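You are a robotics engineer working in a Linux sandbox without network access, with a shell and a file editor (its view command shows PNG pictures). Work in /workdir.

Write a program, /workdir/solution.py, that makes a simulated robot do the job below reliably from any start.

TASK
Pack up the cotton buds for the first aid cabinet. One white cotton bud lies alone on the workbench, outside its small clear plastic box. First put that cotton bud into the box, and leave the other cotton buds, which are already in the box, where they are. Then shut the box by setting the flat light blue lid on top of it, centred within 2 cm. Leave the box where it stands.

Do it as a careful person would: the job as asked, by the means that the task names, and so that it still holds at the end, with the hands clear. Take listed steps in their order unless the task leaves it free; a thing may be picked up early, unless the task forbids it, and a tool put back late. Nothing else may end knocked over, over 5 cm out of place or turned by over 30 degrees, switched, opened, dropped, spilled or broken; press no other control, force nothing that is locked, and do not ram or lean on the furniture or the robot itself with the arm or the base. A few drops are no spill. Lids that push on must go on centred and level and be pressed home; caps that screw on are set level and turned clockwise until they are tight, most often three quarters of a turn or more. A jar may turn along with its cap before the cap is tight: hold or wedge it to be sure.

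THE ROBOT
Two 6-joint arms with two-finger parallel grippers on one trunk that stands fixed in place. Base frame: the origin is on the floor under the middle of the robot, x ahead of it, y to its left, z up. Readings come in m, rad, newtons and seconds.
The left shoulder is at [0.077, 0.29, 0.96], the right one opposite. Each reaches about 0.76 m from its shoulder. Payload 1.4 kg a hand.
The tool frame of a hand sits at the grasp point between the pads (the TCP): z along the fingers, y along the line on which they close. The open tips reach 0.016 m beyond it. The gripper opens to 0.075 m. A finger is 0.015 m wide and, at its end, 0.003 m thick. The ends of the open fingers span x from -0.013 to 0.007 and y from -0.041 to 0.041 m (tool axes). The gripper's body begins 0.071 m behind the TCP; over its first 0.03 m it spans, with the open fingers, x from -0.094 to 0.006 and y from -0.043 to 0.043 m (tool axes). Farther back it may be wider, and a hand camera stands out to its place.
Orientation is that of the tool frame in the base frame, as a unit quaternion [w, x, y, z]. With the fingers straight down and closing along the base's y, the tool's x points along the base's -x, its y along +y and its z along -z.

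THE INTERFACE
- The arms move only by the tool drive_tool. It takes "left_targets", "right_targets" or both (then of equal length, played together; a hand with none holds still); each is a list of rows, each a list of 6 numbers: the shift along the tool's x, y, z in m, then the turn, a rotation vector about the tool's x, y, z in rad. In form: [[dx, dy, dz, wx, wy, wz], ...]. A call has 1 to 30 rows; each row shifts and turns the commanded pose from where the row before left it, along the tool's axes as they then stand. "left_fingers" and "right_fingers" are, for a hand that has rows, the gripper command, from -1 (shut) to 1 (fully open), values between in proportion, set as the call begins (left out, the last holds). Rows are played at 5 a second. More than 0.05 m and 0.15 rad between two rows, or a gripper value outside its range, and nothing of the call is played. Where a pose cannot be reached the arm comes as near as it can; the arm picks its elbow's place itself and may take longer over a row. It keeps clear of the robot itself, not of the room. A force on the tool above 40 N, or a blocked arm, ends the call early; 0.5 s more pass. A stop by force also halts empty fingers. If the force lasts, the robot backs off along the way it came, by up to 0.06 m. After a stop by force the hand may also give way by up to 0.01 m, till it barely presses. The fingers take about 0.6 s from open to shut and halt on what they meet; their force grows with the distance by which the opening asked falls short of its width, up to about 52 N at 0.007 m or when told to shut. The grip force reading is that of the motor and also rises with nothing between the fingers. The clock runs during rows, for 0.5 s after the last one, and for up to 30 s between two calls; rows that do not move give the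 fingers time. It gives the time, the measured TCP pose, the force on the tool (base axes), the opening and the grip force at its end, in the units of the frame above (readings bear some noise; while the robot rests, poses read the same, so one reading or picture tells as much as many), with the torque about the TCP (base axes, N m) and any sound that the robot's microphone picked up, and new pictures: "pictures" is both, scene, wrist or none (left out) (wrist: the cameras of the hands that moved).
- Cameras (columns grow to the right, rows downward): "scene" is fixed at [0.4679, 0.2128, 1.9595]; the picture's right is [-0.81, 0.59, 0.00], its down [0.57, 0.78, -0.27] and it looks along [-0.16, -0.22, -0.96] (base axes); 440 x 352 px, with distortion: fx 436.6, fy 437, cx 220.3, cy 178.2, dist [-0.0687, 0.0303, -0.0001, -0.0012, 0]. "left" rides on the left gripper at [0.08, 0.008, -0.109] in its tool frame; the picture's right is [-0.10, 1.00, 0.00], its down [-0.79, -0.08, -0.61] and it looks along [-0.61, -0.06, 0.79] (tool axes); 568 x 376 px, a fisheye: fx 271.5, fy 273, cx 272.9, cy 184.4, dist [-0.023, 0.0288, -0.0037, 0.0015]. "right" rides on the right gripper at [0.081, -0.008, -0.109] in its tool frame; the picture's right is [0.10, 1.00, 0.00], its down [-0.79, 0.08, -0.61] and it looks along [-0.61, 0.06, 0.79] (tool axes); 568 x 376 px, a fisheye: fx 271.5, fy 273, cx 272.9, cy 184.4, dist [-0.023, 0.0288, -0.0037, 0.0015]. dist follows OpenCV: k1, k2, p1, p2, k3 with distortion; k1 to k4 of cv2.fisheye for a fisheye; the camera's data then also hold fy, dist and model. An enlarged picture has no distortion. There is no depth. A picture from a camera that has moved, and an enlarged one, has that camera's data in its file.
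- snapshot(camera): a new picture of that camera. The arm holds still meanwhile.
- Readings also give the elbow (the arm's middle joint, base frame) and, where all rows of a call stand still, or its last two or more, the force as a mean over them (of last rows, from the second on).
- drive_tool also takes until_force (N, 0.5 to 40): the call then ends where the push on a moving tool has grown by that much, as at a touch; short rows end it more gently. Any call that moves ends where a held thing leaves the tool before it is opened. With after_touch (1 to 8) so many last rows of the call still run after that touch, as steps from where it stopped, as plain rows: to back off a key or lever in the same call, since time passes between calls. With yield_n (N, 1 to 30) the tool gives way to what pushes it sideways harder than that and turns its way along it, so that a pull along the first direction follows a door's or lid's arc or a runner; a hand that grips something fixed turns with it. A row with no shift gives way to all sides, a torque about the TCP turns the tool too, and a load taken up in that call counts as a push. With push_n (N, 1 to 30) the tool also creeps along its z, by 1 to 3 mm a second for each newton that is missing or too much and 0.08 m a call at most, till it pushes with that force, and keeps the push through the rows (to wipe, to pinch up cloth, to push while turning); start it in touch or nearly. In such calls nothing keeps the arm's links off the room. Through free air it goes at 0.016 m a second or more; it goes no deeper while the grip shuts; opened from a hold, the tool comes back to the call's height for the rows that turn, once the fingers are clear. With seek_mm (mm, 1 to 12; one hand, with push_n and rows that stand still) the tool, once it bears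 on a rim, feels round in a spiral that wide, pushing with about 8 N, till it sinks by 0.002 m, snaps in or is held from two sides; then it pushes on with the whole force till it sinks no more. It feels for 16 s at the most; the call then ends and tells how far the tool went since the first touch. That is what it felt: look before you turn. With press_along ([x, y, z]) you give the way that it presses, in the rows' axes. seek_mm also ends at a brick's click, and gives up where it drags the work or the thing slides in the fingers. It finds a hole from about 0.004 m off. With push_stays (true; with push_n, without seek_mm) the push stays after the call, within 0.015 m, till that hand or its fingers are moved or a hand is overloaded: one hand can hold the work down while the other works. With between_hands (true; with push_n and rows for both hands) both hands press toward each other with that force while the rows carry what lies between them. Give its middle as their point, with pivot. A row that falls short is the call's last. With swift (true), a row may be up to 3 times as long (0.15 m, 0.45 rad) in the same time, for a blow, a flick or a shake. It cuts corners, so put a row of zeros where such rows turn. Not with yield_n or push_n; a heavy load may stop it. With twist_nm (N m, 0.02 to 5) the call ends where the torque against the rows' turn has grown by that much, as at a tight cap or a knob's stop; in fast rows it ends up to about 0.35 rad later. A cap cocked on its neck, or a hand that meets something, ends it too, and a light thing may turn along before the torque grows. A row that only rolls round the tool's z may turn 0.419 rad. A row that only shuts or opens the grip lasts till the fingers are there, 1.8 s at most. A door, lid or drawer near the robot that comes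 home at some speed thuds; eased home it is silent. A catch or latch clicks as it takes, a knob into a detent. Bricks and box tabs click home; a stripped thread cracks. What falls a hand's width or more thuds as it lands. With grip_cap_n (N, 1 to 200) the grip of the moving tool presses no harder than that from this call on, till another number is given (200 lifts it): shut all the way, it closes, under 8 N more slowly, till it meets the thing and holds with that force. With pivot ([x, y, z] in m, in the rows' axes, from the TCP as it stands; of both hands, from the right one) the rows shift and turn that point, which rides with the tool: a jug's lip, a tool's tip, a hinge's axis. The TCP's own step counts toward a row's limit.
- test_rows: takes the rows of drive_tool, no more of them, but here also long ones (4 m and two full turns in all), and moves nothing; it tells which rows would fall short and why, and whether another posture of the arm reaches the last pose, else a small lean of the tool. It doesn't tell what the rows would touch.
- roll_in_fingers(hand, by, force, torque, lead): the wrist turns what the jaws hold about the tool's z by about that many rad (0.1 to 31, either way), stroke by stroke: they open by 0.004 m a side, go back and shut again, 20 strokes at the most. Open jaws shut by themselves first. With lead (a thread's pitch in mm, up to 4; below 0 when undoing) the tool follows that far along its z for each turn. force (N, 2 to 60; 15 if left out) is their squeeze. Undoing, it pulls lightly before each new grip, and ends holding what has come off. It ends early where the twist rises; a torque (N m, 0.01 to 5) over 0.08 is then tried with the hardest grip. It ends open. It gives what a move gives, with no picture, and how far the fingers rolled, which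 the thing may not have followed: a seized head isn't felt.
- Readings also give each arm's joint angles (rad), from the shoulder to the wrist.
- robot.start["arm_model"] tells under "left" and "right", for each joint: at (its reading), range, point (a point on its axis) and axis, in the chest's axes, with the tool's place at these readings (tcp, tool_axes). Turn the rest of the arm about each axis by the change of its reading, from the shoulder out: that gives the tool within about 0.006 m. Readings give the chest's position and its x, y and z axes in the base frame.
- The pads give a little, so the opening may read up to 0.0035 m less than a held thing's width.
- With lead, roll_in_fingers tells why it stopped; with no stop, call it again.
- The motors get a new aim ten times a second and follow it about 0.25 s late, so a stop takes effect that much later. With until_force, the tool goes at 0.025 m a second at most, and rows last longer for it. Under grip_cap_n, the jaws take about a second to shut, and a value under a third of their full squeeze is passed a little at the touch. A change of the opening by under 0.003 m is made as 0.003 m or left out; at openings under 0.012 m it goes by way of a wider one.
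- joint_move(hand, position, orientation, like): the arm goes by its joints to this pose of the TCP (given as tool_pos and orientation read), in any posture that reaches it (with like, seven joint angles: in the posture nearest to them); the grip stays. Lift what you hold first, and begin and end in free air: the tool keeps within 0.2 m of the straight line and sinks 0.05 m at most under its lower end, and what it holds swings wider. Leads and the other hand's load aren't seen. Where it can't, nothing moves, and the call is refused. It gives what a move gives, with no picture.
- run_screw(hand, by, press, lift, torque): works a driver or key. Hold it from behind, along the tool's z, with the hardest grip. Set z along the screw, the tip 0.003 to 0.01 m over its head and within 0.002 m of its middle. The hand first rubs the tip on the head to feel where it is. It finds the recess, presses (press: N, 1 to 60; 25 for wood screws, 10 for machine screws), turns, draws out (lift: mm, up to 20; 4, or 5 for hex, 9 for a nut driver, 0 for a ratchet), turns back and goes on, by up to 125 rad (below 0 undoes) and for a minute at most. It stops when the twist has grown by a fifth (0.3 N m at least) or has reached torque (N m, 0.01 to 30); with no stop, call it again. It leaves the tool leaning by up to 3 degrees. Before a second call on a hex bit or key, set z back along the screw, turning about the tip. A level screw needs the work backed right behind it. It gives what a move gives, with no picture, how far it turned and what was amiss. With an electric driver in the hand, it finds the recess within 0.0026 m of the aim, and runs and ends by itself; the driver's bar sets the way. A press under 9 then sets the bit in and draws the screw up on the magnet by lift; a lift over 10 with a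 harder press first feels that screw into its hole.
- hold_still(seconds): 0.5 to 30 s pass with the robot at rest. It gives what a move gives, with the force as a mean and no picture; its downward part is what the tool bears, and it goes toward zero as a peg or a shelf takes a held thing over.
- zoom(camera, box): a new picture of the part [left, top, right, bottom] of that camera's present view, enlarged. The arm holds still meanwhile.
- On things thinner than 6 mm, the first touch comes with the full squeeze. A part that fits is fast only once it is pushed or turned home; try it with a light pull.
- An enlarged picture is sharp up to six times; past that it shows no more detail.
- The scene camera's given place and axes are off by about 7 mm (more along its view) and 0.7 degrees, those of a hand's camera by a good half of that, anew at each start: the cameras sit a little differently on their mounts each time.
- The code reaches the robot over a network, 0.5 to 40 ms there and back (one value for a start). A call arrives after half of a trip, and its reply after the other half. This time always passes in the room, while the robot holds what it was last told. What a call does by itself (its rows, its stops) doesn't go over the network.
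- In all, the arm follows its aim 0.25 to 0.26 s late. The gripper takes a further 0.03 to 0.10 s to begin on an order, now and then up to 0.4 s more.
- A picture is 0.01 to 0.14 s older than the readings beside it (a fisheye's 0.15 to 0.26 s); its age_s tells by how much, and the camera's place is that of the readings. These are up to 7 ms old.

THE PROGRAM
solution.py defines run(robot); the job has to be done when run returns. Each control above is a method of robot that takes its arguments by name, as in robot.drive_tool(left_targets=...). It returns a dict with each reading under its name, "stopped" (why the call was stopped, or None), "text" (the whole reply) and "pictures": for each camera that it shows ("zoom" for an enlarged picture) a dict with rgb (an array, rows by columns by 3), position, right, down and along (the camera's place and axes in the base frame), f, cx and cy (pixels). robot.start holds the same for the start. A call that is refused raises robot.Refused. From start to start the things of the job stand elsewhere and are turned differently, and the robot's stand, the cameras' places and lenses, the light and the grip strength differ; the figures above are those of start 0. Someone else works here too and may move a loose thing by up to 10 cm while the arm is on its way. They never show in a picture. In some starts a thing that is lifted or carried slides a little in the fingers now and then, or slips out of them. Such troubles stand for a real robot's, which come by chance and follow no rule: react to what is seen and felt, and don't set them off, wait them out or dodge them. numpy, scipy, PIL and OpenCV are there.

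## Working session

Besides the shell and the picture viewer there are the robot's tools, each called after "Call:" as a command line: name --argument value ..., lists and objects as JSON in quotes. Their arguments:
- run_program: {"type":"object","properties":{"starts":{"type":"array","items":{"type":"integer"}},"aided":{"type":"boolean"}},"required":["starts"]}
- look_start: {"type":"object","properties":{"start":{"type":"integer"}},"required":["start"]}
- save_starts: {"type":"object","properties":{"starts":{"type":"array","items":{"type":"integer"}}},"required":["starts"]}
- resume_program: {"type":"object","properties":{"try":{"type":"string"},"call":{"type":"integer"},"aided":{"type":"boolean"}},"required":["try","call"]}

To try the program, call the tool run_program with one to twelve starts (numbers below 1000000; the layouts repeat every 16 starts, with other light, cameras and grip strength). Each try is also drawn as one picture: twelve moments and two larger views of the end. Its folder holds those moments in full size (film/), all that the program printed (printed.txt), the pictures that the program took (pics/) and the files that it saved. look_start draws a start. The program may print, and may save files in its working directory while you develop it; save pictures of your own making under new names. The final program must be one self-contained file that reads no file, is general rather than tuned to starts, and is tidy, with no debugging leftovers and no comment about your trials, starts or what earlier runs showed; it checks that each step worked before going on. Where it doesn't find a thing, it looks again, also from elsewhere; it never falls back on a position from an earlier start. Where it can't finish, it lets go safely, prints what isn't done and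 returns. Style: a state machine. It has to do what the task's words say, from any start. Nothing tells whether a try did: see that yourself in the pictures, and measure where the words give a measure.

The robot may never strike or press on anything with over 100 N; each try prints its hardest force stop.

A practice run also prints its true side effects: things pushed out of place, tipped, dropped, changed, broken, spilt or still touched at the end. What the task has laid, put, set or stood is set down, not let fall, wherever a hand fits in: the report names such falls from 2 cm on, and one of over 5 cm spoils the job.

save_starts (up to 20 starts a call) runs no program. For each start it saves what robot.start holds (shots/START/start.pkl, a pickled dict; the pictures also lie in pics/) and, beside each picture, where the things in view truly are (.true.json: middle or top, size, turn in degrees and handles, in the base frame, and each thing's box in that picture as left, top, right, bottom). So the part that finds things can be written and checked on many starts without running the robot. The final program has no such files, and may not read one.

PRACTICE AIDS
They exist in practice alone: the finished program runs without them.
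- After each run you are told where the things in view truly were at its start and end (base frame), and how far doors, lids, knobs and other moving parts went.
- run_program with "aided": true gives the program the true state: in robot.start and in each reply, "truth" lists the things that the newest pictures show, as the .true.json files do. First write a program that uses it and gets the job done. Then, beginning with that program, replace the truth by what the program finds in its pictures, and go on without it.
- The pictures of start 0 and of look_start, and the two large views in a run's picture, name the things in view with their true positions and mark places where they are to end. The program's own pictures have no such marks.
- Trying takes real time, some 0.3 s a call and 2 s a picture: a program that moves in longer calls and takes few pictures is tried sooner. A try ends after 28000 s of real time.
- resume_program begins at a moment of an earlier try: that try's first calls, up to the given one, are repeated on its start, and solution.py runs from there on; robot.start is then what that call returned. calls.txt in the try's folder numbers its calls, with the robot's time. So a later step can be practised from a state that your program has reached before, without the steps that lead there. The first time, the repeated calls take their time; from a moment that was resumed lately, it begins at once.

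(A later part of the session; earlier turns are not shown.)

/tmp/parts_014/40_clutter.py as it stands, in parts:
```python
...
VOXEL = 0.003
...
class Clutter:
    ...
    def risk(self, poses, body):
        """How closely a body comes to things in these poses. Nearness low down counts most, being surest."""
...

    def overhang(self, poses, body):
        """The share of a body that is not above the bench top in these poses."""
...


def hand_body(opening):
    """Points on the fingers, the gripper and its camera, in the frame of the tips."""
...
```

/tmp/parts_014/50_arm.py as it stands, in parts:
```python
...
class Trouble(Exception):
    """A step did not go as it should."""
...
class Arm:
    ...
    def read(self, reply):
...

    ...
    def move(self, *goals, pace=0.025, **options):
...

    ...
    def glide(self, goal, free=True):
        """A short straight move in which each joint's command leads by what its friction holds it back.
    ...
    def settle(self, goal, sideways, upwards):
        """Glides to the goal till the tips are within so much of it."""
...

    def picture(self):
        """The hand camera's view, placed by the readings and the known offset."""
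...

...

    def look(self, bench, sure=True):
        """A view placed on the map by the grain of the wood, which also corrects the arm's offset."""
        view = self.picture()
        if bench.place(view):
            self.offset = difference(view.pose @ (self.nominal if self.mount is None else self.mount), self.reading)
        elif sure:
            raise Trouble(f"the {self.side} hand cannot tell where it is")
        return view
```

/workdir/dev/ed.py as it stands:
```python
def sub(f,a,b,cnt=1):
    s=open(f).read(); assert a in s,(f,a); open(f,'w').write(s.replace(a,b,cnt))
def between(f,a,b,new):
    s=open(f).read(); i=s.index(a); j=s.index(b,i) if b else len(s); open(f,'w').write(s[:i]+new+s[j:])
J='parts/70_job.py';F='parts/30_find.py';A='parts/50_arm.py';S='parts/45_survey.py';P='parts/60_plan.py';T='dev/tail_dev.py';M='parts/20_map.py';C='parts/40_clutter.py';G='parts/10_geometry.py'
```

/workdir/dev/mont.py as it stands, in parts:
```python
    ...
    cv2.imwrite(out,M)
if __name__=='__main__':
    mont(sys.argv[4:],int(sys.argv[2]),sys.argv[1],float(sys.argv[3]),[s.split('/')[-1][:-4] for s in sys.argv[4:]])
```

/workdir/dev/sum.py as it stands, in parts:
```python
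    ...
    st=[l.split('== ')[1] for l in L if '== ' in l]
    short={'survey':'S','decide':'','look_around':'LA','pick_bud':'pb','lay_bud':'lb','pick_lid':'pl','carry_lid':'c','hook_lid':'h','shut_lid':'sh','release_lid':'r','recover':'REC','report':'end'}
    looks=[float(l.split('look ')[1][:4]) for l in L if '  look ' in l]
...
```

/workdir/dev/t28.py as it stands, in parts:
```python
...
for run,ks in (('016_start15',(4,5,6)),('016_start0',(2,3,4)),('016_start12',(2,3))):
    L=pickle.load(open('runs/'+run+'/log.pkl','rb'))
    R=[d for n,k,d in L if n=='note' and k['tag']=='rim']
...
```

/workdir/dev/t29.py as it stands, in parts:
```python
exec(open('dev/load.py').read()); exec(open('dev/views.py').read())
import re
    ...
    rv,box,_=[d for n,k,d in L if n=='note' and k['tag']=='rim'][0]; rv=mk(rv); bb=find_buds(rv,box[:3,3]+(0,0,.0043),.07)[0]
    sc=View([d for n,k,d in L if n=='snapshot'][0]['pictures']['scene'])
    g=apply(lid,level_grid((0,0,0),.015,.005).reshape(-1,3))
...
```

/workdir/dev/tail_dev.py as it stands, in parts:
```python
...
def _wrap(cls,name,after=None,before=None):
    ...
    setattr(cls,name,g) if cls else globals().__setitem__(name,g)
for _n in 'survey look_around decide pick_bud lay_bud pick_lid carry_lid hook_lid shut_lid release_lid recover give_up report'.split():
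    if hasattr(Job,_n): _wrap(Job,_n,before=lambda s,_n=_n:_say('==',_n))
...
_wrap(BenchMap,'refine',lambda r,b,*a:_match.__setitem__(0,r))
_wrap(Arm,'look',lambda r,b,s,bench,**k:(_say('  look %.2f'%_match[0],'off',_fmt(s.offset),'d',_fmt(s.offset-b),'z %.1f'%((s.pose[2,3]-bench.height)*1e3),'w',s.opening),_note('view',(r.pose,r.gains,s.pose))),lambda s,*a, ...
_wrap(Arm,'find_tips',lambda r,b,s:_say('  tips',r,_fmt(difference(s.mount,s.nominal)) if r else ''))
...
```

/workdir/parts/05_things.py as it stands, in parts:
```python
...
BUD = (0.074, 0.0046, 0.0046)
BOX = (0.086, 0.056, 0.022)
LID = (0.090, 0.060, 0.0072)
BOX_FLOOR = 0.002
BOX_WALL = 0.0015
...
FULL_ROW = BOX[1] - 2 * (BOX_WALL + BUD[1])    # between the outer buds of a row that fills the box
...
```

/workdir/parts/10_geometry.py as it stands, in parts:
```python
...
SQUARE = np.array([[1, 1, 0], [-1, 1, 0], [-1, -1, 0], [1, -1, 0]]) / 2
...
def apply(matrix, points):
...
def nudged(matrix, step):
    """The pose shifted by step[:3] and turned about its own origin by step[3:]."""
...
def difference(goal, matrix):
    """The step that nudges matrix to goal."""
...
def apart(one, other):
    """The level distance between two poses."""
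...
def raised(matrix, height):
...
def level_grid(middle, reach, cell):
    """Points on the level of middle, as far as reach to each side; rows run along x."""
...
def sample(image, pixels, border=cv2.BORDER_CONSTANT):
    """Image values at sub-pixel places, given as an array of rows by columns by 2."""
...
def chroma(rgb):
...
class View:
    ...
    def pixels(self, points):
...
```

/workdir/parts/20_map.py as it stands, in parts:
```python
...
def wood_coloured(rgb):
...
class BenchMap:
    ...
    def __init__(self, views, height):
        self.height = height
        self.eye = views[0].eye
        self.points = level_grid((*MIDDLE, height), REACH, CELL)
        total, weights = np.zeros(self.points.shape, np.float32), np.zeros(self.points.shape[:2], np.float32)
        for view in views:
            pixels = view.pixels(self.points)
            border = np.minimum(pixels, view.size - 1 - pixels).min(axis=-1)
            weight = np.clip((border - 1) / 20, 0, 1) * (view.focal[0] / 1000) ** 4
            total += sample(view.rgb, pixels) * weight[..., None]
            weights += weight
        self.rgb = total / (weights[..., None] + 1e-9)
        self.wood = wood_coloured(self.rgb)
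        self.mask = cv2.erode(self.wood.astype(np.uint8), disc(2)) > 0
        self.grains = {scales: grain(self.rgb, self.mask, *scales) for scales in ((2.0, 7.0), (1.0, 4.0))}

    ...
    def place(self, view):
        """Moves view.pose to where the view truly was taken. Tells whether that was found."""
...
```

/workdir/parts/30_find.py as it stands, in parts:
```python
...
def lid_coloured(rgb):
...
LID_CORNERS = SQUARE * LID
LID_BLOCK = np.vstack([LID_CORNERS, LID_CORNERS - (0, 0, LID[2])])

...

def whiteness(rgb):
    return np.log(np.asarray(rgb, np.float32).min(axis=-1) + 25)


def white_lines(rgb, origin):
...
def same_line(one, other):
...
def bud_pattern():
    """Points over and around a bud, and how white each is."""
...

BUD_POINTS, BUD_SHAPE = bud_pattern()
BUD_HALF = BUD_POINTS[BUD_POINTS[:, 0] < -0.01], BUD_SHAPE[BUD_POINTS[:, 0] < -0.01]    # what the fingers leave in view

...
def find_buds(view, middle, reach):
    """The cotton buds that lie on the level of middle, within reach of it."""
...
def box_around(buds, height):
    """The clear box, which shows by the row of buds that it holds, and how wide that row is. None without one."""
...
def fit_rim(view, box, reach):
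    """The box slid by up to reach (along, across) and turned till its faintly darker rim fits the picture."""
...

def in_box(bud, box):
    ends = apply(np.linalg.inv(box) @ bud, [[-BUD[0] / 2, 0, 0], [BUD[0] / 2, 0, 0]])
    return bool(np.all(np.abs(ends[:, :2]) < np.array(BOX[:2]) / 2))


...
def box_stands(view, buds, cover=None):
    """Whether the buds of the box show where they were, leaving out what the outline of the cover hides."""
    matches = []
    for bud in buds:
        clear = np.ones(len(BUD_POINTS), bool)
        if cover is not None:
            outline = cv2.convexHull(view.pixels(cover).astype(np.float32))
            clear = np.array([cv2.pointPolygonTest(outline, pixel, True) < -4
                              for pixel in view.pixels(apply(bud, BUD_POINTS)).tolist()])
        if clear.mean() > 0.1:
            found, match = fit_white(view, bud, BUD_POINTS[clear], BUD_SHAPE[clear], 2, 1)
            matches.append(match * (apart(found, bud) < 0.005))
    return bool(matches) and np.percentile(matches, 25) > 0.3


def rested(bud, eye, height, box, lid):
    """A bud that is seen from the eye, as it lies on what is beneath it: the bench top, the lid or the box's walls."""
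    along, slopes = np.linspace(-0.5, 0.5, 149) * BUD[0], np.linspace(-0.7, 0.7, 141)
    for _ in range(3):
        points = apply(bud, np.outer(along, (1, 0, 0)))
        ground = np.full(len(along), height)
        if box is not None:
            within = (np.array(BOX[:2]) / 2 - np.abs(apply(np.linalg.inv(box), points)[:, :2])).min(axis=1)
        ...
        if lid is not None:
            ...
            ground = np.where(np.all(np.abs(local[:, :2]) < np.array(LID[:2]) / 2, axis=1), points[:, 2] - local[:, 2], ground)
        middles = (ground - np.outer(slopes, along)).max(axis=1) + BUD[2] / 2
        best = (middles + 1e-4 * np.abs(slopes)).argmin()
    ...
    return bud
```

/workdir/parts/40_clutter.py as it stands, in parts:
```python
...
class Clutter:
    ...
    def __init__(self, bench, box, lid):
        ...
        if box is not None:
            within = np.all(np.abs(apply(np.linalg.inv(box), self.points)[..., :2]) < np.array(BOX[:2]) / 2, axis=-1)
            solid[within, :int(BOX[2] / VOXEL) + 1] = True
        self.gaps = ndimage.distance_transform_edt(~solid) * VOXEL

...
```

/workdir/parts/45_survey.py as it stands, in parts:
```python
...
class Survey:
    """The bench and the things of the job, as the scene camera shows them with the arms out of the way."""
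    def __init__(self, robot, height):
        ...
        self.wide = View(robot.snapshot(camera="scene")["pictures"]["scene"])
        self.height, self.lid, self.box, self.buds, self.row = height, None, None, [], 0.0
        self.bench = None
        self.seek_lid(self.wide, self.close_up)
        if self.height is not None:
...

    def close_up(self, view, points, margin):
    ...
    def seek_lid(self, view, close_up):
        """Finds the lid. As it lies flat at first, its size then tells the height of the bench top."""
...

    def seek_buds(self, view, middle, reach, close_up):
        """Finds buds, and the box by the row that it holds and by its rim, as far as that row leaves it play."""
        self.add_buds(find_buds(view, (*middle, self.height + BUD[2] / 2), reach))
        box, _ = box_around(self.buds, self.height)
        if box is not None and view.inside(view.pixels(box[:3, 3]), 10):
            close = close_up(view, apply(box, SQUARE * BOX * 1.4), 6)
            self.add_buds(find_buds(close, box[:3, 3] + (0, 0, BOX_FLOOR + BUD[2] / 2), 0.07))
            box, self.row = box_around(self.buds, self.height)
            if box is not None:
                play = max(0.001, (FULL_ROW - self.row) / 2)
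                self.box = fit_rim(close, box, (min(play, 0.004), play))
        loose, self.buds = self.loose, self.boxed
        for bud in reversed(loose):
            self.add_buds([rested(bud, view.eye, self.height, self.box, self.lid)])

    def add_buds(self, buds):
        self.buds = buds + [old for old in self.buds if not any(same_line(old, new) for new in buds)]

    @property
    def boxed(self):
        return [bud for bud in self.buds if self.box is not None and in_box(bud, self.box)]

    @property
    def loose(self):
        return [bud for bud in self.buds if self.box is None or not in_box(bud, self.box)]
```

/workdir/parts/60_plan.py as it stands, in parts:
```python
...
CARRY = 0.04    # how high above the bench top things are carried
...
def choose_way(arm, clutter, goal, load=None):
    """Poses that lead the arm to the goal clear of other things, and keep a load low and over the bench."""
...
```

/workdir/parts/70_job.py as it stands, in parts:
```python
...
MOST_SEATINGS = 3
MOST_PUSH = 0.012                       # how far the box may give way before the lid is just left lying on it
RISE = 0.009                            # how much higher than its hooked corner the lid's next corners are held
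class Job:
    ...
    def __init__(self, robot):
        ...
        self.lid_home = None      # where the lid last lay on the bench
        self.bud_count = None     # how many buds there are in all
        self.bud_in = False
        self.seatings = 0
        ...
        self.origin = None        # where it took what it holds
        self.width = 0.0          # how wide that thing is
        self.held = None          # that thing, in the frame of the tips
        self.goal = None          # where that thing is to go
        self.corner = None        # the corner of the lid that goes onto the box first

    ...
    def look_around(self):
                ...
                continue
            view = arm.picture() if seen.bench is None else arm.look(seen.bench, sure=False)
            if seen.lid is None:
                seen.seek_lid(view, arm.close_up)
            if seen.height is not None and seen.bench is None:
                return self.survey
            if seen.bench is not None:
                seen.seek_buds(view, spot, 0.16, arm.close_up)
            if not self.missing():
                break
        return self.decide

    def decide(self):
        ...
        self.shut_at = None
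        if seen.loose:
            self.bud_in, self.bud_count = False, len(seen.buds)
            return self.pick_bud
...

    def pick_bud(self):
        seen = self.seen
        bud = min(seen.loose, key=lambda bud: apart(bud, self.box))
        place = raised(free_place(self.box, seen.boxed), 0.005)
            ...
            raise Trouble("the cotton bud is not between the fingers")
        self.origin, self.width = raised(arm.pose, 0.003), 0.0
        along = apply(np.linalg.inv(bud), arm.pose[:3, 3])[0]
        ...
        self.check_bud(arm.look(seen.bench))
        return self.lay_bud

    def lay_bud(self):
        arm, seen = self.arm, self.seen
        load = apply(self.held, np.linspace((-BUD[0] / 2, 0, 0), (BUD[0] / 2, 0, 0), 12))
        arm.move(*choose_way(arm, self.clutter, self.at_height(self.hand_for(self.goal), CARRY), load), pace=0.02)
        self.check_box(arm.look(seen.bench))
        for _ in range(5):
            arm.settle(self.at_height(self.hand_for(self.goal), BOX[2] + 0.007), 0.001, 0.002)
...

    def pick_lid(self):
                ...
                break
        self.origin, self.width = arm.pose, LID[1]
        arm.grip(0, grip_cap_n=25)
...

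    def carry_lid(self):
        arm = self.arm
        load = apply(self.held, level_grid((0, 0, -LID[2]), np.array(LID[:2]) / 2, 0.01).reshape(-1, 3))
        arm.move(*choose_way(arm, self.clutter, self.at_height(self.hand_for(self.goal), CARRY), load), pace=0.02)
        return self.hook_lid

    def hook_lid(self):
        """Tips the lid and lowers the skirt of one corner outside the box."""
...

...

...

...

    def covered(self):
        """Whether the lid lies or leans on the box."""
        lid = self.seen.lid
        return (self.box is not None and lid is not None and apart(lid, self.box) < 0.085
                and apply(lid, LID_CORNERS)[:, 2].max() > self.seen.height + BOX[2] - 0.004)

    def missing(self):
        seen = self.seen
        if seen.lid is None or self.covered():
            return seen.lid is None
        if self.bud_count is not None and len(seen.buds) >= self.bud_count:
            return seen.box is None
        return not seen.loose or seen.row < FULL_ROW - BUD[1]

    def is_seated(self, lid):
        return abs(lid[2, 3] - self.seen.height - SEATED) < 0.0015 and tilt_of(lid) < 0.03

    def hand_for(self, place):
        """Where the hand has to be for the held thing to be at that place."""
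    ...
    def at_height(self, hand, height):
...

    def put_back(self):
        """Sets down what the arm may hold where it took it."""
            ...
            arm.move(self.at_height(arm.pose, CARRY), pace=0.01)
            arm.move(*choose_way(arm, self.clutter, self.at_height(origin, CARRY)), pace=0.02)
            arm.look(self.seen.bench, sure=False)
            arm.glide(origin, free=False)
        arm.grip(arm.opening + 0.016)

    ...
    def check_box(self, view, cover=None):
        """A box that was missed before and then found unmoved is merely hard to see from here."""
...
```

```bash
cd /workdir && python - <<'EOF'
exec(open('dev/ed.py').read())
sub(F,'''def whiteness(rgb):
    return np.log(np.asarray(rgb, np.float32).min(axis=-1) + 25)
''','''def whiteness(rgb):
    """High for cotton; low for what is yellower, as wood is, or bluer, as the lid is."""
    return np.log(rgb.min(axis=-1) + 25) - 5 * np.clip(0.07 - chroma(rgb).sum(axis=-1), 0, 0.17)
''')
sub(F,'''def in_box(bud, box):
    ends = apply(np.linalg.inv(box) @ bud, [[-BUD[0] / 2, 0, 0], [BUD[0] / 2, 0, 0]])
    return bool(np.all(np.abs(ends[:, :2]) < np.array(BOX[:2]) / 2))
''','''def inset(points, thing, size):
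    """How far points lie within the outline of a thing of that size."""
    return (np.array(size[:2]) / 2 - np.abs(apply(np.linalg.inv(thing), points)[..., :2])).min(axis=-1)


def in_box(bud, box, margin=0.0):
    return inset(apply(bud, BUD_AXIS), box, BOX).min() > -margin
''')
sub(F,'''BUD_POINTS, BUD_SHAPE = bud_pattern()
''','''BUD_AXIS = np.linspace((-BUD[0] / 2, 0, 0), (BUD[0] / 2, 0, 0), 149)
BUD_POINTS, BUD_SHAPE = bud_pattern()
''')
between(F,'    along, slopes = np.linspace(-0.5','        middles = (ground','''    along, slopes = BUD_AXIS[:, 0], np.linspace(-0.7, 0.7, 141)
    for _ in range(3):
        points = apply(bud, BUD_AXIS)
        ground = np.full(len(along), height)
        if box is not None:
            within = inset(points, box, BOX)
            ground += np.select([within > BOX_WALL, within > 0], [BOX_FLOOR + BUD[2] / 2, BOX[2]])
        if lid is not None:
            ground = np.where(inset(points, lid, LID) > 0, points[:, 2] - apply(np.linalg.inv(lid), points)[:, 2], ground)
''')
sub(F,'''    """Whether the buds of the box show where they were, leaving out what the outline of the cover hides."""''','''    """Whether the buds of the box show where they were, as far as the outline of the cover does not hide them."""''')
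sub(F,"return bool(matches) and np.percentile","return not matches or np.percentile")
sub(C,'''            within = np.all(np.abs(apply(np.linalg.inv(box), self.points)[..., :2]) < np.array(BOX[:2]) / 2, axis=-1)
            solid[within, :int(BOX[2] / VOXEL) + 1] = True
''','''            solid[inset(self.points, box, BOX) > 0, :int(BOX[2] / VOXEL) + 1] = True
''')
sub(S,'''        self.height, self.lid, self.box, self.buds, self.row = height, None, None, [], 0.0
        self.bench = None
''','''        self.height = height
        self.bench = self.lid = self.box = None
        self.boxed, self.row = [], 0.0    # the buds in the box, and how wide their row is
        self.loose = []                   # the other buds, the plainest first
''')
between(S,'    def seek_buds(',None,'''    def seek_buds(self, view, middle, reach, close_up):
        buds = find_buds(view, (*middle, self.height + BUD[2] / 2), reach)
        box = box_around(buds, self.height)[0] if self.box is None else self.box
        if box is not None and np.all(np.abs(box[:2, 3] - middle) < np.subtract(reach, 0.06)):
            self.seek_box(close_up(view, apply(box, SQUARE * BOX * 1.4), 6), box)
        for bud in buds:
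            if self.box is None or not in_box(bud, self.box, 0.003):
                bud = rested(bud, view.eye, self.height, self.box, self.lid)
                if self.lies_clear(bud) and not any(same_line(bud, other) for other in self.loose):
                    self.loose.append(bud)
        self.loose = [bud for bud in self.loose if self.box is None or not in_box(bud, self.box, 0.003)]

    def seek_box(self, close, guess):
        """Finds the box by the row of buds that it holds, and by its rim as far as that row leaves it play."""
        buds = find_buds(close, guess[:3, 3] + (0, 0, BOX_FLOOR + BUD[2] / 2), 0.07)
        box, row = box_around(buds, self.height)
        if box is None:
            return
        play = max(0.001, (FULL_ROW - row) / 2)
        box = fit_rim(close, box, (min(play, 0.004), play))
        boxed = [bud for bud in buds if in_box(bud, box)]
        if len(boxed) > len(self.boxed):
            self.box, self.boxed, self.row = box, boxed, row

    def lies_clear(self, bud):
        """Whether the ground beside a bud is the bench top or the lid, so that it is no mark on some other thing."""
        beside = sample(self.bench.rgb, self.bench.pixels(apply(bud, BUD_AXIS + [[(0, -0.006, 0)], [(0, 0.006, 0)]])))
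        return np.mean(wood_coloured(beside) | lid_coloured(beside)) > 0.4
''')
sub(A,'''    def look(self, bench, sure=True):
        """A view placed on the map by the grain of the wood, which also corrects the arm's offset."""
        view = self.picture()
        if bench.place(view):
            self.offset = difference(view.pose @ (self.nominal if self.mount is None else self.mount), self.reading)
        elif sure:
            raise Trouble(f"the {self.side} hand cannot tell where it is")
        return view
''','''    def locate(self, view, bench):
        """Places a fresh view on the map by the grain of the wood, and corrects the arm's offset. Tells if it could."""
        placed = bench.place(view)
        if placed:
            self.offset = difference(view.pose @ (self.nominal if self.mount is None else self.mount), self.reading)
        return placed

    def look(self, bench):
        view = self.picture()
        if not self.locate(view, bench):
            raise Trouble(f"the {self.side} hand cannot tell where it is")
        return view
''')
sub(T,"_wrap(Arm,'look',lambda r,b,s,bench,**k:","_wrap(Arm,'locate',lambda _,b,s,r,bench,**k:")
# job
between(J,'            view = arm.picture() if seen.bench is None','            if not self.missing():','''            view = arm.picture()
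            if seen.bench is not None and not arm.locate(view, seen.bench):
                continue
            if seen.lid is None:
                seen.seek_lid(view, arm.close_up)
            if seen.bench is not None:
                seen.seek_buds(view, spot, 0.16, arm.close_up)
            elif seen.height is not None:
                return self.survey
''')
between(J,'        if seen.loose:\n','    def pick_bud','''        if self.bud_counted_in() or (self.bud_in and not seen.loose):
            self.bud_in = True
            return self.pick_lid
        if not seen.loose:
            raise Trouble("the lone cotton bud is not to be seen")
        self.bud_in, self.others = False, max(self.others, len(seen.boxed))
        return self.pick_bud

''')
sub(J,"        self.bud_count = None     # how many buds there are in all\n","        self.others = 0           # how many buds the box holds without the lone one\n")
sub(J,"bud = min(seen.loose, key=lambda bud: apart(bud, self.box))","bud = seen.loose[len(self.tried) % len(seen.loose)]")
between(J,'    def covered(self):','    def is_seated','''    def covered(self):
        """Whether the lid lies or leans on the box."""
        if self.box is None or self.seen.lid is None:
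            return False
        return inset(apply(self.seen.lid, LID_TOP), self.box, BOX).max() > 0.003

    def bud_counted_in(self):
        """Whether the box holds one bud more, and either it was laid there or none lies about."""
        return 0 < self.others < len(self.seen.boxed) and (self.bud_in or not self.seen.loose)

    def missing(self):
        """Whether something that the next step needs has not been seen."""
        seen = self.seen
        if seen.lid is None or self.covered():
            return seen.lid is None
        return not self.bud_counted_in() and (not seen.loose or seen.row < FULL_ROW - BUD[1])

''')
sub(F,"LID_BLOCK = np.vstack","LID_TOP = level_grid((0, 0, 0), np.array(LID[:2]) / 2, 0.01).reshape(-1, 3)\nLID_BLOCK = np.vstack")
sub(J,'''        self.width = 0.0          # how wide that thing is
''','''        self.width = 0.0          # how wide that thing is
        self.shape = None         # points on that thing
''')
sub(J,"self.origin, self.width = raised(arm.pose, 0.003), 0.0","self.origin, self.width, self.shape = raised(arm.pose, 0.003), 0.0, BUD_AXIS[::12]")
sub(J,"self.origin, self.width = arm.pose, LID[1]","self.origin, self.width, self.shape = arm.pose, LID[1], LID_TOP - (0, 0, LID[2])")
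sub(J,'''        load = apply(self.held, np.linspace((-BUD[0] / 2, 0, 0), (BUD[0] / 2, 0, 0), 12))
        arm.move(*choose_way(arm, self.clutter, self.at_height(self.hand_for(self.goal), CARRY), load), pace=0.02)
        self.check_box(arm.look(seen.bench))
''','''        self.check_box(arm.look(seen.bench))
''')
sub(J,'''        return self.lay_bud

''','''        return self.carry_bud

    def carry_bud(self):
        """Brings the bud in over a long side of the box, where it could not catch on the rim if it fell."""
        arm = self.arm
        above = self.at_height(self.hand_for(self.goal), CARRY)
        sides = [nudged(above, np.r_[self.box[:3, 1] * side * (BOX[1] / 2 + 0.02), 0, 0, 0]) for side in (-1, 1)]
        load, body = apply(self.held, self.shape), hand_body(0)
        self.carry(min(sides, key=lambda hand: self.clutter.risk([hand], body) + self.clutter.overhang([hand], load)))
        arm.move(above, pace=0.01)
        return self.lay_bud

''')
between(J,'    def carry_lid(self):','    def hook_lid','''    def carry_lid(self):
        self.carry(self.hand_for(self.goal))
        return self.hook_lid

''')
sub(J,'''            arm.move(*choose_way(arm, self.clutter, self.at_height(origin, CARRY)), pace=0.02)
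            arm.look(self.seen.bench, sure=False)
            arm.glide(origin, free=False)
''','''            self.carry(origin)
            arm.locate(arm.picture(), self.seen.bench)
            arm.settle(raised(origin, 0.012), 0.002, 0.003)
            arm.glide(origin, free=False)
''')
sub(J,'''    def put_back(self):''','''    def carry(self, hand):
        """Carries the held thing to above where the hand would set it down."""
        way = choose_way(self.arm, self.clutter, self.at_height(hand, CARRY), apply(self.held, self.shape))
        self.arm.move(*way, pace=0.02)

    def put_back(self):''')
sub(J,"MOST_PUSH = 0.012 ","MOST_PUSH = 0.010 ")
sub(T,"pick_bud lay_bud","pick_bud carry_bud lay_bud")
sub('dev/sum.py',"'pick_bud':'pb',","'pick_bud':'pb','carry_bud':'',")
EOF
cat > dev/t30.py <<'EOF'
"""replays every scene survey of the logged runs through the present code"""
exec(open('dev/load.py').read())
def surveys(L):
    calls=[(n,k,d) for n,k,d in L if n in('snapshot','zoom') and k['camera']=='scene'];out=[]
    for c in calls:
        if c[0]=='snapshot': out.append([])
        out[-1].append(c)
    return out
class R:
    def __init__(s,calls): s.calls=calls
    def snapshot(s,**k): return s.calls[0][2]
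    def zoom(s,camera,box): return min(s.calls[1:],key=lambda c:np.abs(np.subtract(c[1]['box'],box)).sum())[2]
if __name__=='__main__':
  for run in sorted(sum((glob.glob('runs/'+a) for a in sys.argv[2:]),[])):
    L=pickle.load(open(run+'/log.pkl','rb'));h=None;o=[]
    for calls in surveys(L)[:int(sys.argv[1])]:
        s=Survey(R(calls),h);h=s.height
        o.append('%d/%.0f %s'%(len(s.boxed),s.row*1e3,[[int(x) for x in np.r_[b[:2,3]*1e3,(b[2,3]-h)*1e3]] for b in s.loose]))
    print(run[5:],' | '.join(o),flush=True)
EOF
(python dev/t30.py 3 '013_*' '014_*' > /tmp/o1 2>&1 & python dev/t30.py 4 '015_*' '016_*' > /tmp/o2 2>&1; wait); cat /tmp/o1 /tmp/o2
```

```text
013_start0 7/42 [[406, 93, 2]] | 8/42 []
013_start4 7/42 [[427, 138, 2]] | 7/42 [[430, 49, 2]] | 8/42 []
013_start7 7/42 [[380, 90, 2]] | 7/42 [[480, 90, 2]] | 8/42 []
013_start8 6/42 [[420, 107, 2]] | 6/42 [] | 5/42 []
014_start1 7/42 [[359, 99, 2]] | 8/42 [] | 0/0 []
014_start10 7/42 [[394, 108, 2], [458, 50, 9]] | 8/42 [[458, 52, 9]] | 0/0 []
014_start11 7/42 [[417, 109, 2]] | 7/42 [[447, 42, 2]] | 8/42 []
014_start2 7/42 [[420, 106, 2], [555, 77, 2]] | 7/42 [[457, 68, 2], [555, 77, 2]] | 8/42 [[553, 77, 2]]
014_start3 7/42 [[407, 153, 2], [547, 71, 2]] | 8/42 [[547, 71, 2]] | 0/0 []
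014_start5 7/42 [[404, 149, 2]] | 8/42 [] | 8/42 []
014_start6 7/42 [[416, 93, 2]] | 8/42 [] | 0/0 []
014_start9 5/36 [[411, 120, 2], [451, 62, 2]] | 6/36 [] | 0/0 []
015_start101 7/42 [[409, 152, 2]]
015_start102 7/42 [[414, 94, 2]]
015_start103 5/37 [[365, 112, 2]]
015_start104 7/42 [[419, 105, 2]]
015_start105 4/18 [[425, 106, 2]]
015_start106 0/0 [[410, 101, 2]]
015_start107 7/42 [[416, 97, 2]]
015_start108 7/42 [[425, 151, 2]]
015_start109 7/42 [[422, 112, 2]]
015_start110 7/42 [[353, 106, 2]]
015_start111 7/42 [[419, 98, 2], [503, 5, 2]]
015_start112 7/42 [[428, 93, 2]]
016_start0 7/42 [[406, 93, 2]] | 7/42 [[485, 83, 2]] | 7/42 [[426, -72, 20]] | 7/42 [[426, -72, 20]]
016_start12 7/42 [[425, 146, 2]] | 7/42 [[437, 220, 2]] | 6/42 [] | 7/42 []
016_start13 7/42 [[413, 102, 2]] | 8/42 [] | 0/0 [] | 8/42 [[504, 71, 10]]
016_start14 7/42 [[379, 112, 2], [518, 50, 2]] | 8/42 [[518, 50, 2]] | 0/0 [] | 8/42 []
016_start15 7/42 [[409, 86, 2]] | 7/42 [[415, -7, 9]] | 7/42 [[415, -7, 9]] | 7/42 [[415, -7, 9]]
016_start5 7/42 [[404, 149, 2]] | 8/42 [] | 0/0 [[413, -123, 2]]
016_start6 7/42 [[416, 93, 2]] | 8/42 [] | 0/0 []
016_start7 7/42 [[380, 90, 2]] | 8/42 [] | 0/0 [] | 8/42 []
```

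```bash
cd /workdir; ls; ls parts dev; wc -l parts/*; cat dev/build.sh; cat dev/ed.py
```

```text
dev
m_scene.png
m_wrist.png
parts
pics
runs
shots
solution.py
start0
v1.png
v2.png
v3.png
dev:
box.pkl
buds.pkl
build.sh
cands.pkl
cr.py
ed.py
gl.py
load.py
mont.py
old.py
old_lidfit.py
pb2.py
probe_base.py
probe_creep.py
probe_lid.py
rim.py
rims.pkl
stands.pkl
sum.py
sv.py
t1.py
t10.py
t11.pkl
t11.py
t12.py
t13.py
t14.py
t15.py
t16.py
t17.py
t18.py
t19.py
t2.py
t20.py
t21.py
t22.py
t23.py
t24.py
t25.py
t26.py
t27.py
t28.py
t29.py
t3.py
t30.py
t4.py
t5.py
t6.py
t7.py
t8.py
t9.py
t_lid.py
tail_dev.py
tail_drop.py
tail_log.py
tail_survey.py
views.py

parts:
00_head.py
05_things.py
10_geometry.py
20_map.py
30_find.py
40_clutter.py
45_survey.py
50_arm.py
60_plan.py
70_job.py
    7 parts/00_head.py
   12 parts/05_things.py
  151 parts/10_geometry.py
  146 parts/20_map.py
  277 parts/30_find.py
   54 parts/40_clutter.py
   74 parts/45_survey.py
  218 parts/50_arm.py
   75 parts/60_plan.py
  403 parts/70_job.py
 1417 total
#!/bin/bash
# usage: build.sh tail.py   -> solution.py = parts + tail + logging
cd /workdir
python - "$@" <<'PY'
import glob,sys
s='\n\n'.join(open(f).read().strip('\n')+'\n' for f in sorted(glob.glob('parts/*.py')))
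for f in sys.argv[1:]: s+='\n\n'+open(f).read()
open('solution.py','w').write(s)
PY
def sub(f,a,b,cnt=1):
    s=open(f).read(); assert a in s,(f,a); open(f,'w').write(s.replace(a,b,cnt))
def between(f,a,b,new):
    s=open(f).read(); i=s.index(a); j=s.index(b,i) if b else len(s); open(f,'w').write(s[:i]+new+s[j:])
J='parts/70_job.py';F='parts/30_find.py';A='parts/50_arm.py';S='parts/45_survey.py';P='parts/60_plan.py';T='dev/tail_dev.py';M='parts/20_map.py';C='parts/40_clutter.py';G='parts/10_geometry.py'
```

```bash
cd /workdir; cat parts/00_head* parts/05_things* parts/10_geometry* parts/20_map*
```

```text
import itertools

import cv2
import numpy as np
from scipy import ndimage, optimize
from scipy.spatial.transform import Rotation

# The things of the job: length, width, height (m).
BUD = (0.074, 0.0046, 0.0046)
BOX = (0.086, 0.056, 0.022)
LID = (0.090, 0.060, 0.0072)
BOX_FLOOR = 0.002
BOX_WALL = 0.0015
LID_SKIRT = 0.006
FULL_ROW = BOX[1] - 2 * (BOX_WALL + BUD[1])    # between the outer buds of a row that fills the box

# Tints in plain light: log(red / green), log(green / blue).
WOOD_TINT = (0.23, 0.78)
LID_TINT = (-0.10, -0.02)
# ---------------------------------------------------------------- geometry

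SQUARE = np.array([[1, 1, 0], [-1, 1, 0], [-1, -1, 0], [1, -1, 0]]) / 2


def pose(rotation=np.eye(3), position=(0, 0, 0)):
    matrix = np.eye(4)
    matrix[:3, :3] = rotation
    matrix[:3, 3] = position
    return matrix


def turn(vector):
    return Rotation.from_rotvec(vector).as_matrix()


def turn_vector(rotation):
    return Rotation.from_matrix(rotation).as_rotvec()


def flat_pose(x, y, z, yaw):
    return pose(turn([0, 0, yaw]), (x, y, z))


def yaw_of(matrix):
    return np.arctan2(matrix[1, 0], matrix[0, 0])


def tilt_of(matrix):
    return np.arccos(np.clip(matrix[2, 2], -1, 1))


def apply(matrix, points):
    return np.asarray(points) @ matrix[:3, :3].T + matrix[:3, 3]


def nudged(matrix, step):
    """The pose shifted by step[:3] and turned about its own origin by step[3:]."""
    return pose(turn(step[3:]) @ matrix[:3, :3], matrix[:3, 3] + step[:3])


def difference(goal, matrix):
    """The step that nudges matrix to goal."""
    return np.r_[goal[:3, 3] - matrix[:3, 3], turn_vector(goal[:3, :3] @ matrix[:3, :3].T)]


def apart(one, other):
    """The level distance between two poses."""
    return np.linalg.norm((one - other)[:2, 3])


def raised(matrix, height):
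    return pose(matrix[:3, :3], matrix[:3, 3] + [0, 0, height])


def hand_rotation(heading, lean):
    """Fingers down and leaning towards heading, closing on a level line across it."""
    return turn([0, 0, heading]) @ turn([0, -lean, 0]) @ np.diag([-1.0, 1.0, -1.0])


def level_grid(middle, reach, cell):
    """Points on the level of middle, as far as reach to each side; rows run along x."""
    xs, ys = (np.arange(-far, far + cell / 2, cell) for far in np.broadcast_to(reach, 2))
    return np.stack(np.broadcast_arrays(xs[:, None], ys[None, :], 0.0), axis=-1) + middle


def unit(vectors):
    return vectors / np.linalg.norm(vectors, axis=-1, keepdims=True)


def blur(image, sigma):
    return cv2.GaussianBlur(np.asarray(image, np.float32), (0, 0), sigma)


def disc(radius):
    return cv2.getStructuringElement(cv2.MORPH_ELLIPSE, (2 * radius + 1, 2 * radius + 1))


def sample(image, pixels, border=cv2.BORDER_CONSTANT):
    """Image values at sub-pixel places, given as an array of rows by columns by 2."""
    return cv2.remap(image, pixels.astype(np.float32), None, cv2.INTER_LINEAR, borderMode=border)


def chroma(rgb):
    light = np.log(np.asarray(rgb, np.float32) + 8)
    return np.stack([light[..., 0] - light[..., 1], light[..., 1] - light[..., 2]], axis=-1)


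def white_balance(rgb):
    """Gains that give the commonest warm colour, the bench top's, the tint of wood in plain light."""
    rgb = blur(rgb, 1.0)
    tint = chroma(rgb)
    warm = (tint[..., 1] > 0.4) & (tint[..., 0] > 0) & (rgb[..., 1] > 45)
    if warm.sum() < 200:
        return np.ones(3, np.float32)
    cast = np.median(tint[warm], axis=0) - WOOD_TINT
    return np.exp([-cast[0], 0, cast[1]]).astype(np.float32)


class View:
    """A picture with its lens and the pose of its camera."""

    def __init__(self, picture, gains=None):
        self.gains = white_balance(picture["rgb"]) if gains is None else gains
        self.rgb = (np.asarray(picture["rgb"], np.float32) + 8) * self.gains - 8
        self.size = np.array(self.rgb.shape[1::-1])
        axes = np.stack([picture["right"], picture["down"], picture["along"]], axis=1)
        self.pose = pose(Rotation.from_matrix(axes).as_matrix(), picture["position"])
        self.focal = np.array([picture["f"], picture.get("fy", picture["f"])])
        self.centre = np.array([picture["cx"], picture["cy"]]) - 0.5
        self.fisheye = picture.get("model") == "fisheye"
        self.dist = np.array(picture.get("dist", np.zeros(5)), float)

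    @property
    def eye(self):
        return self.pose[:3, 3]

    def pixels(self, points):
        x, y, z = np.moveaxis((np.asarray(points) - self.eye) @ self.pose[:3, :3], -1, 0)
        k = self.dist
        if self.fisheye:
            radius = np.hypot(x, y) + 1e-12
            angle = np.arctan2(radius, z)
            a2 = angle * angle
            gain = angle * (1 + a2 * (k[0] + a2 * (k[1] + a2 * (k[2] + a2 * k[3])))) / radius
            u, v = x * gain, y * gain
        else:
            x, y = x / np.maximum(z, 1e-3), y / np.maximum(z, 1e-3)
            r2 = x * x + y * y
            gain = 1 + r2 * (k[0] + r2 * (k[1] + r2 * k[4]))
            u = x * gain + 2 * k[2] * x * y + k[3] * (r2 + 2 * x * x)
            v = y * gain + 2 * k[3] * x * y + k[2] * (r2 + 2 * y * y)
        return np.stack([u, v], axis=-1) * self.focal + self.centre

    def rays(self, pixels):
        pixels = np.asarray(pixels, float)
        lens = np.array([[self.focal[0], 0, self.centre[0]], [0, self.focal[1], self.centre[1]], [0, 0, 1]])
        undistort = cv2.fisheye.undistortPoints if self.fisheye else cv2.undistortPoints
        flat = undistort(pixels.reshape(-1, 1, 2), lens, self.dist).reshape(pixels.shape)
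        return unit(np.concatenate([flat, np.ones_like(flat[..., :1])], axis=-1)) @ self.pose[:3, :3].T

    def inside(self, pixels, margin=2):
        return np.all((pixels >= margin) & (pixels <= self.size - 1 - margin), axis=-1)


def frame_around(view, points, margin):
    """The box of a picture that holds these points."""
    pixels = view.pixels(points)
    low = np.clip(pixels.min(axis=0) - margin, 0, view.size - 20)
    high = np.clip(pixels.max(axis=0) + margin, low + 20, view.size)
    return [int(value) for value in (*low, *high)]
# ---------------------------------------------------------------- the map of the bench top

CELL = 0.001
MIDDLE, REACH = (0.47, 0.05), (0.31, 0.47)    # the part of the room in front of the robot that is mapped


def wood_coloured(rgb):
    red, yellow = np.moveaxis(chroma(blur(rgb, 1.0)) - WOOD_TINT, -1, 0)
    return (np.abs(red) < 0.13) & (red - 0.3 * yellow < 0.085) & (yellow > -0.33) & (yellow < 0.45) & (rgb[..., 1] > 40)


def grain(rgb, mask, fine, coarse):
    """The pattern of the wood between two scales, without shading and with strong marks tamed."""
    light = np.log(np.asarray(rgb, np.float32) @ np.float32([0.3, 0.6, 0.1]) + 8)
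    weight = mask.astype(np.float32)

    def smooth(image, sigma):
        return blur(image * weight, sigma) / (blur(weight, sigma) + 1e-6)

    band = smooth(light, fine) - smooth(light, coarse)
    band -= smooth(band, coarse)
    return 0.02 * np.tanh(band / 0.02) * weight


class BenchMap:
    """The bench top from above, pieced together from the scene camera. Its frame is the job's frame."""

    def __init__(self, views, height):
        self.height = height
        self.eye = views[0].eye
        self.points = level_grid((*MIDDLE, height), REACH, CELL)
        total, weights = np.zeros(self.points.shape, np.float32), np.zeros(self.points.shape[:2], np.float32)
        for view in views:
            pixels = view.pixels(self.points)
            border = np.minimum(pixels, view.size - 1 - pixels).min(axis=-1)
            weight = np.clip((border - 1) / 20, 0, 1) * (view.focal[0] / 1000) ** 4
            total += sample(view.rgb, pixels) * weight[..., None]
            weights += weight
        self.rgb = total / (weights[..., None] + 1e-9)
        self.wood = wood_coloured(self.rgb)
        self.mask = cv2.erode(self.wood.astype(np.uint8), disc(2)) > 0
        self.grains = {scales: grain(self.rgb, self.mask, *scales) for scales in ((2.0, 7.0), (1.0, 4.0))}

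    def pixels(self, points):
        """Where points show on the map, which so serves as a view."""
        rays = points - self.eye
        on_top = self.eye + rays * ((self.height - self.eye[2]) / rays[..., 2:])
        return ((on_top - self.points[0, 0]) / CELL)[..., 1::-1]

    def inside(self, pixels, margin):
        return np.all((pixels >= margin) & (pixels < np.array(self.wood.shape[::-1]) - margin), axis=-1)

    def window(self, centre, reach):
        low = np.maximum(np.round((centre[:2] - reach - self.points[0, 0, :2]) / CELL).astype(int), 0)
        high = np.maximum(np.round((centre[:2] + reach - self.points[0, 0, :2]) / CELL).astype(int), low + 1)
        return slice(low[0], high[0]), slice(low[1], high[1])

    def seen_from(self, view, window, coarsest):
        """The view laid onto the map, and the cells where it shows wood sharply enough."""
        points = self.points[window]
        pixels = view.pixels(points)
        offset = points - view.eye
        footprint = (offset ** 2).sum(axis=-1) / np.abs(offset[..., 2]) / view.focal[0]
        valid = view.inside(pixels) & (footprint < coarsest)
        rgb = sample(blur(view.rgb, 0.7), pixels)
        return rgb, cv2.erode((wood_coloured(rgb) & valid).astype(np.uint8), disc(2)) > 0

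    def slide(self, points, camera):
        """How far points of the top seem to move, in x and y, per step of the camera's pose."""
        rays = points - camera[:3, 3]
        moves = np.concatenate([np.broadcast_to(np.eye(3), (len(rays), 3, 3)), np.cross(np.eye(3), rays[:, None])], axis=1)
        return moves[..., :2] - moves[..., 2:] * (rays[:, None, :2] / rays[:, None, 2:])

    def refine(self, view, scales, rounds):
        """Moves view.pose till the grain matches. Returns the match, which is 1 at best."""
        window = self.window(view.eye + 0.1 * view.pose[:3, 2], 0.22)
        theirs = self.grains[scales][window]
        their_slope = np.stack(np.gradient(theirs), axis=-1) / CELL
        for _ in range(rounds):
            rgb, mask = self.seen_from(view, window, 0.003)
            mask &= self.mask[window]
            ours = grain(rgb, mask, *scales)
            mask = cv2.erode(mask.astype(np.uint8), disc(2)) > 0
            if mask.sum() < 2000:
                return 0.0
            error = (ours * (theirs[mask].std() / ours[mask].std()) - theirs) * mask
            local = (blur(error ** 2, 5) / (blur(mask, 5) + 1e-6))[mask]
            weight = 1 / (local + np.median(local))
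            slide = self.slide(self.points[window][mask], view.pose)
            our_slope = np.stack(np.gradient(ours), axis=-1) * (theirs[mask].std() / ours[mask].std() / CELL)
            a = np.einsum("nij,nj->ni", slide, their_slope[mask])
            b = np.einsum("nij,nj->ni", slide, our_slope[mask])
            both = (a + b) / 2
            normal = (both * weight[:, None]).T @ both
            shared = (a * weight[:, None]).T @ b
            step = np.linalg.solve(0.3 * normal + 0.35 * (shared + shared.T), both.T @ (weight * error[mask]))
            largest = np.abs(slide.transpose(0, 2, 1) @ step).max()
            view.pose = nudged(view.pose, step * min(1, 0.004 / largest))
            if largest < 1e-4:
                break
        return unit(np.sqrt(weight) * ours[mask]) @ unit(np.sqrt(weight) * theirs[mask])

    def guesses(self, view, tilt, swing, rise, shift):
        """The likeliest camera poses within so many steps of tilt, swing and rise and so far a shift."""
        window = self.window(view.eye + 0.1 * view.pose[:3, 2], 0.2)
        rgb, mask = self.seen_from(view, window, 0.003)
        ours = np.tanh(grain(rgb, mask, 2.0, 7.0) / 0.006)[::2, ::2]
        theirs = np.tanh(self.grains[2.0, 7.0][window] / 0.006)[::2, ::2]
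        pad = int(shift / (2 * CELL))
        theirs = np.pad(theirs, pad)
        corners = np.float32([[0.3, 0.3], [0.7, 0.3], [0.7, 0.7], [0.3, 0.7]]) * ours.shape
        origin = self.points[window][0, 0]
        rays = (origin + np.c_[corners * 2 * CELL, np.zeros(4)] - view.eye)
        middle = np.array(np.nonzero(mask)).mean(axis=1) / 2 if mask.any() else corners.mean(axis=0)
        found = []
        for rx, ry, rz, dz in itertools.product(range(-tilt, tilt + 1), range(-tilt, tilt + 1), range(-swing, swing + 1), range(-rise, rise + 1)):
            camera = nudged(view.pose, np.array([0, 0, dz * 0.045 * -rays[0, 2], rx * 0.04, ry * 0.04, rz * 0.035]))
            turned = rays @ view.pose[:3, :3] @ camera[:3, :3].T
            landed = camera[:3, 3] + turned * (self.height - camera[2, 3]) / turned[:, 2:]
            landed = (landed - origin)[:, :2] / (2 * CELL)
            warp = cv2.getPerspectiveTransform(np.float32(corners[:, ::-1]), np.float32(landed[:, ::-1]))
            back = middle[::-1] - cv2.perspectiveTransform(middle[None, None, ::-1].copy(), warp)[0, 0]
            warp = np.array([[1, 0, back[0]], [0, 1, back[1]], [0, 0, 1]]) @ warp
            warped = cv2.warpPerspective(ours, warp, ours.shape[::-1])
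            _, best, _, at = cv2.minMaxLoc(cv2.matchTemplate(theirs, warped, cv2.TM_CCORR))
            camera[:2, 3] += (np.array(at) - pad + back)[::-1] * 2 * CELL
            found.append((best / (np.linalg.norm(warped) + 1e-9), camera))
        return [camera for _, camera in sorted(found, key=lambda item: -item[0])]

    def place(self, view):
        """Moves view.pose to where the view truly was taken. Tells whether that was found."""
        given = view.pose
        found, best = None, 0.38
        for search in (None, (1, 1, 1, 0.02), (2, 3, 2, 0.04)):
            view.pose = given
            for guess in [given] if search is None else self.guesses(view, *search)[:3]:
                view.pose = guess
                self.refine(view, (2.0, 7.0), 25)
                match = self.refine(view, (1.0, 4.0), 12)
                step = difference(view.pose, given)
                if match > best and np.linalg.norm(step[:3]) < 0.05 and np.linalg.norm(step[3:]) < 0.17:
                    found, best = view.pose, match
                if best > 0.5:
                    return True
        view.pose = given if found is None else found
        return found is not None
```

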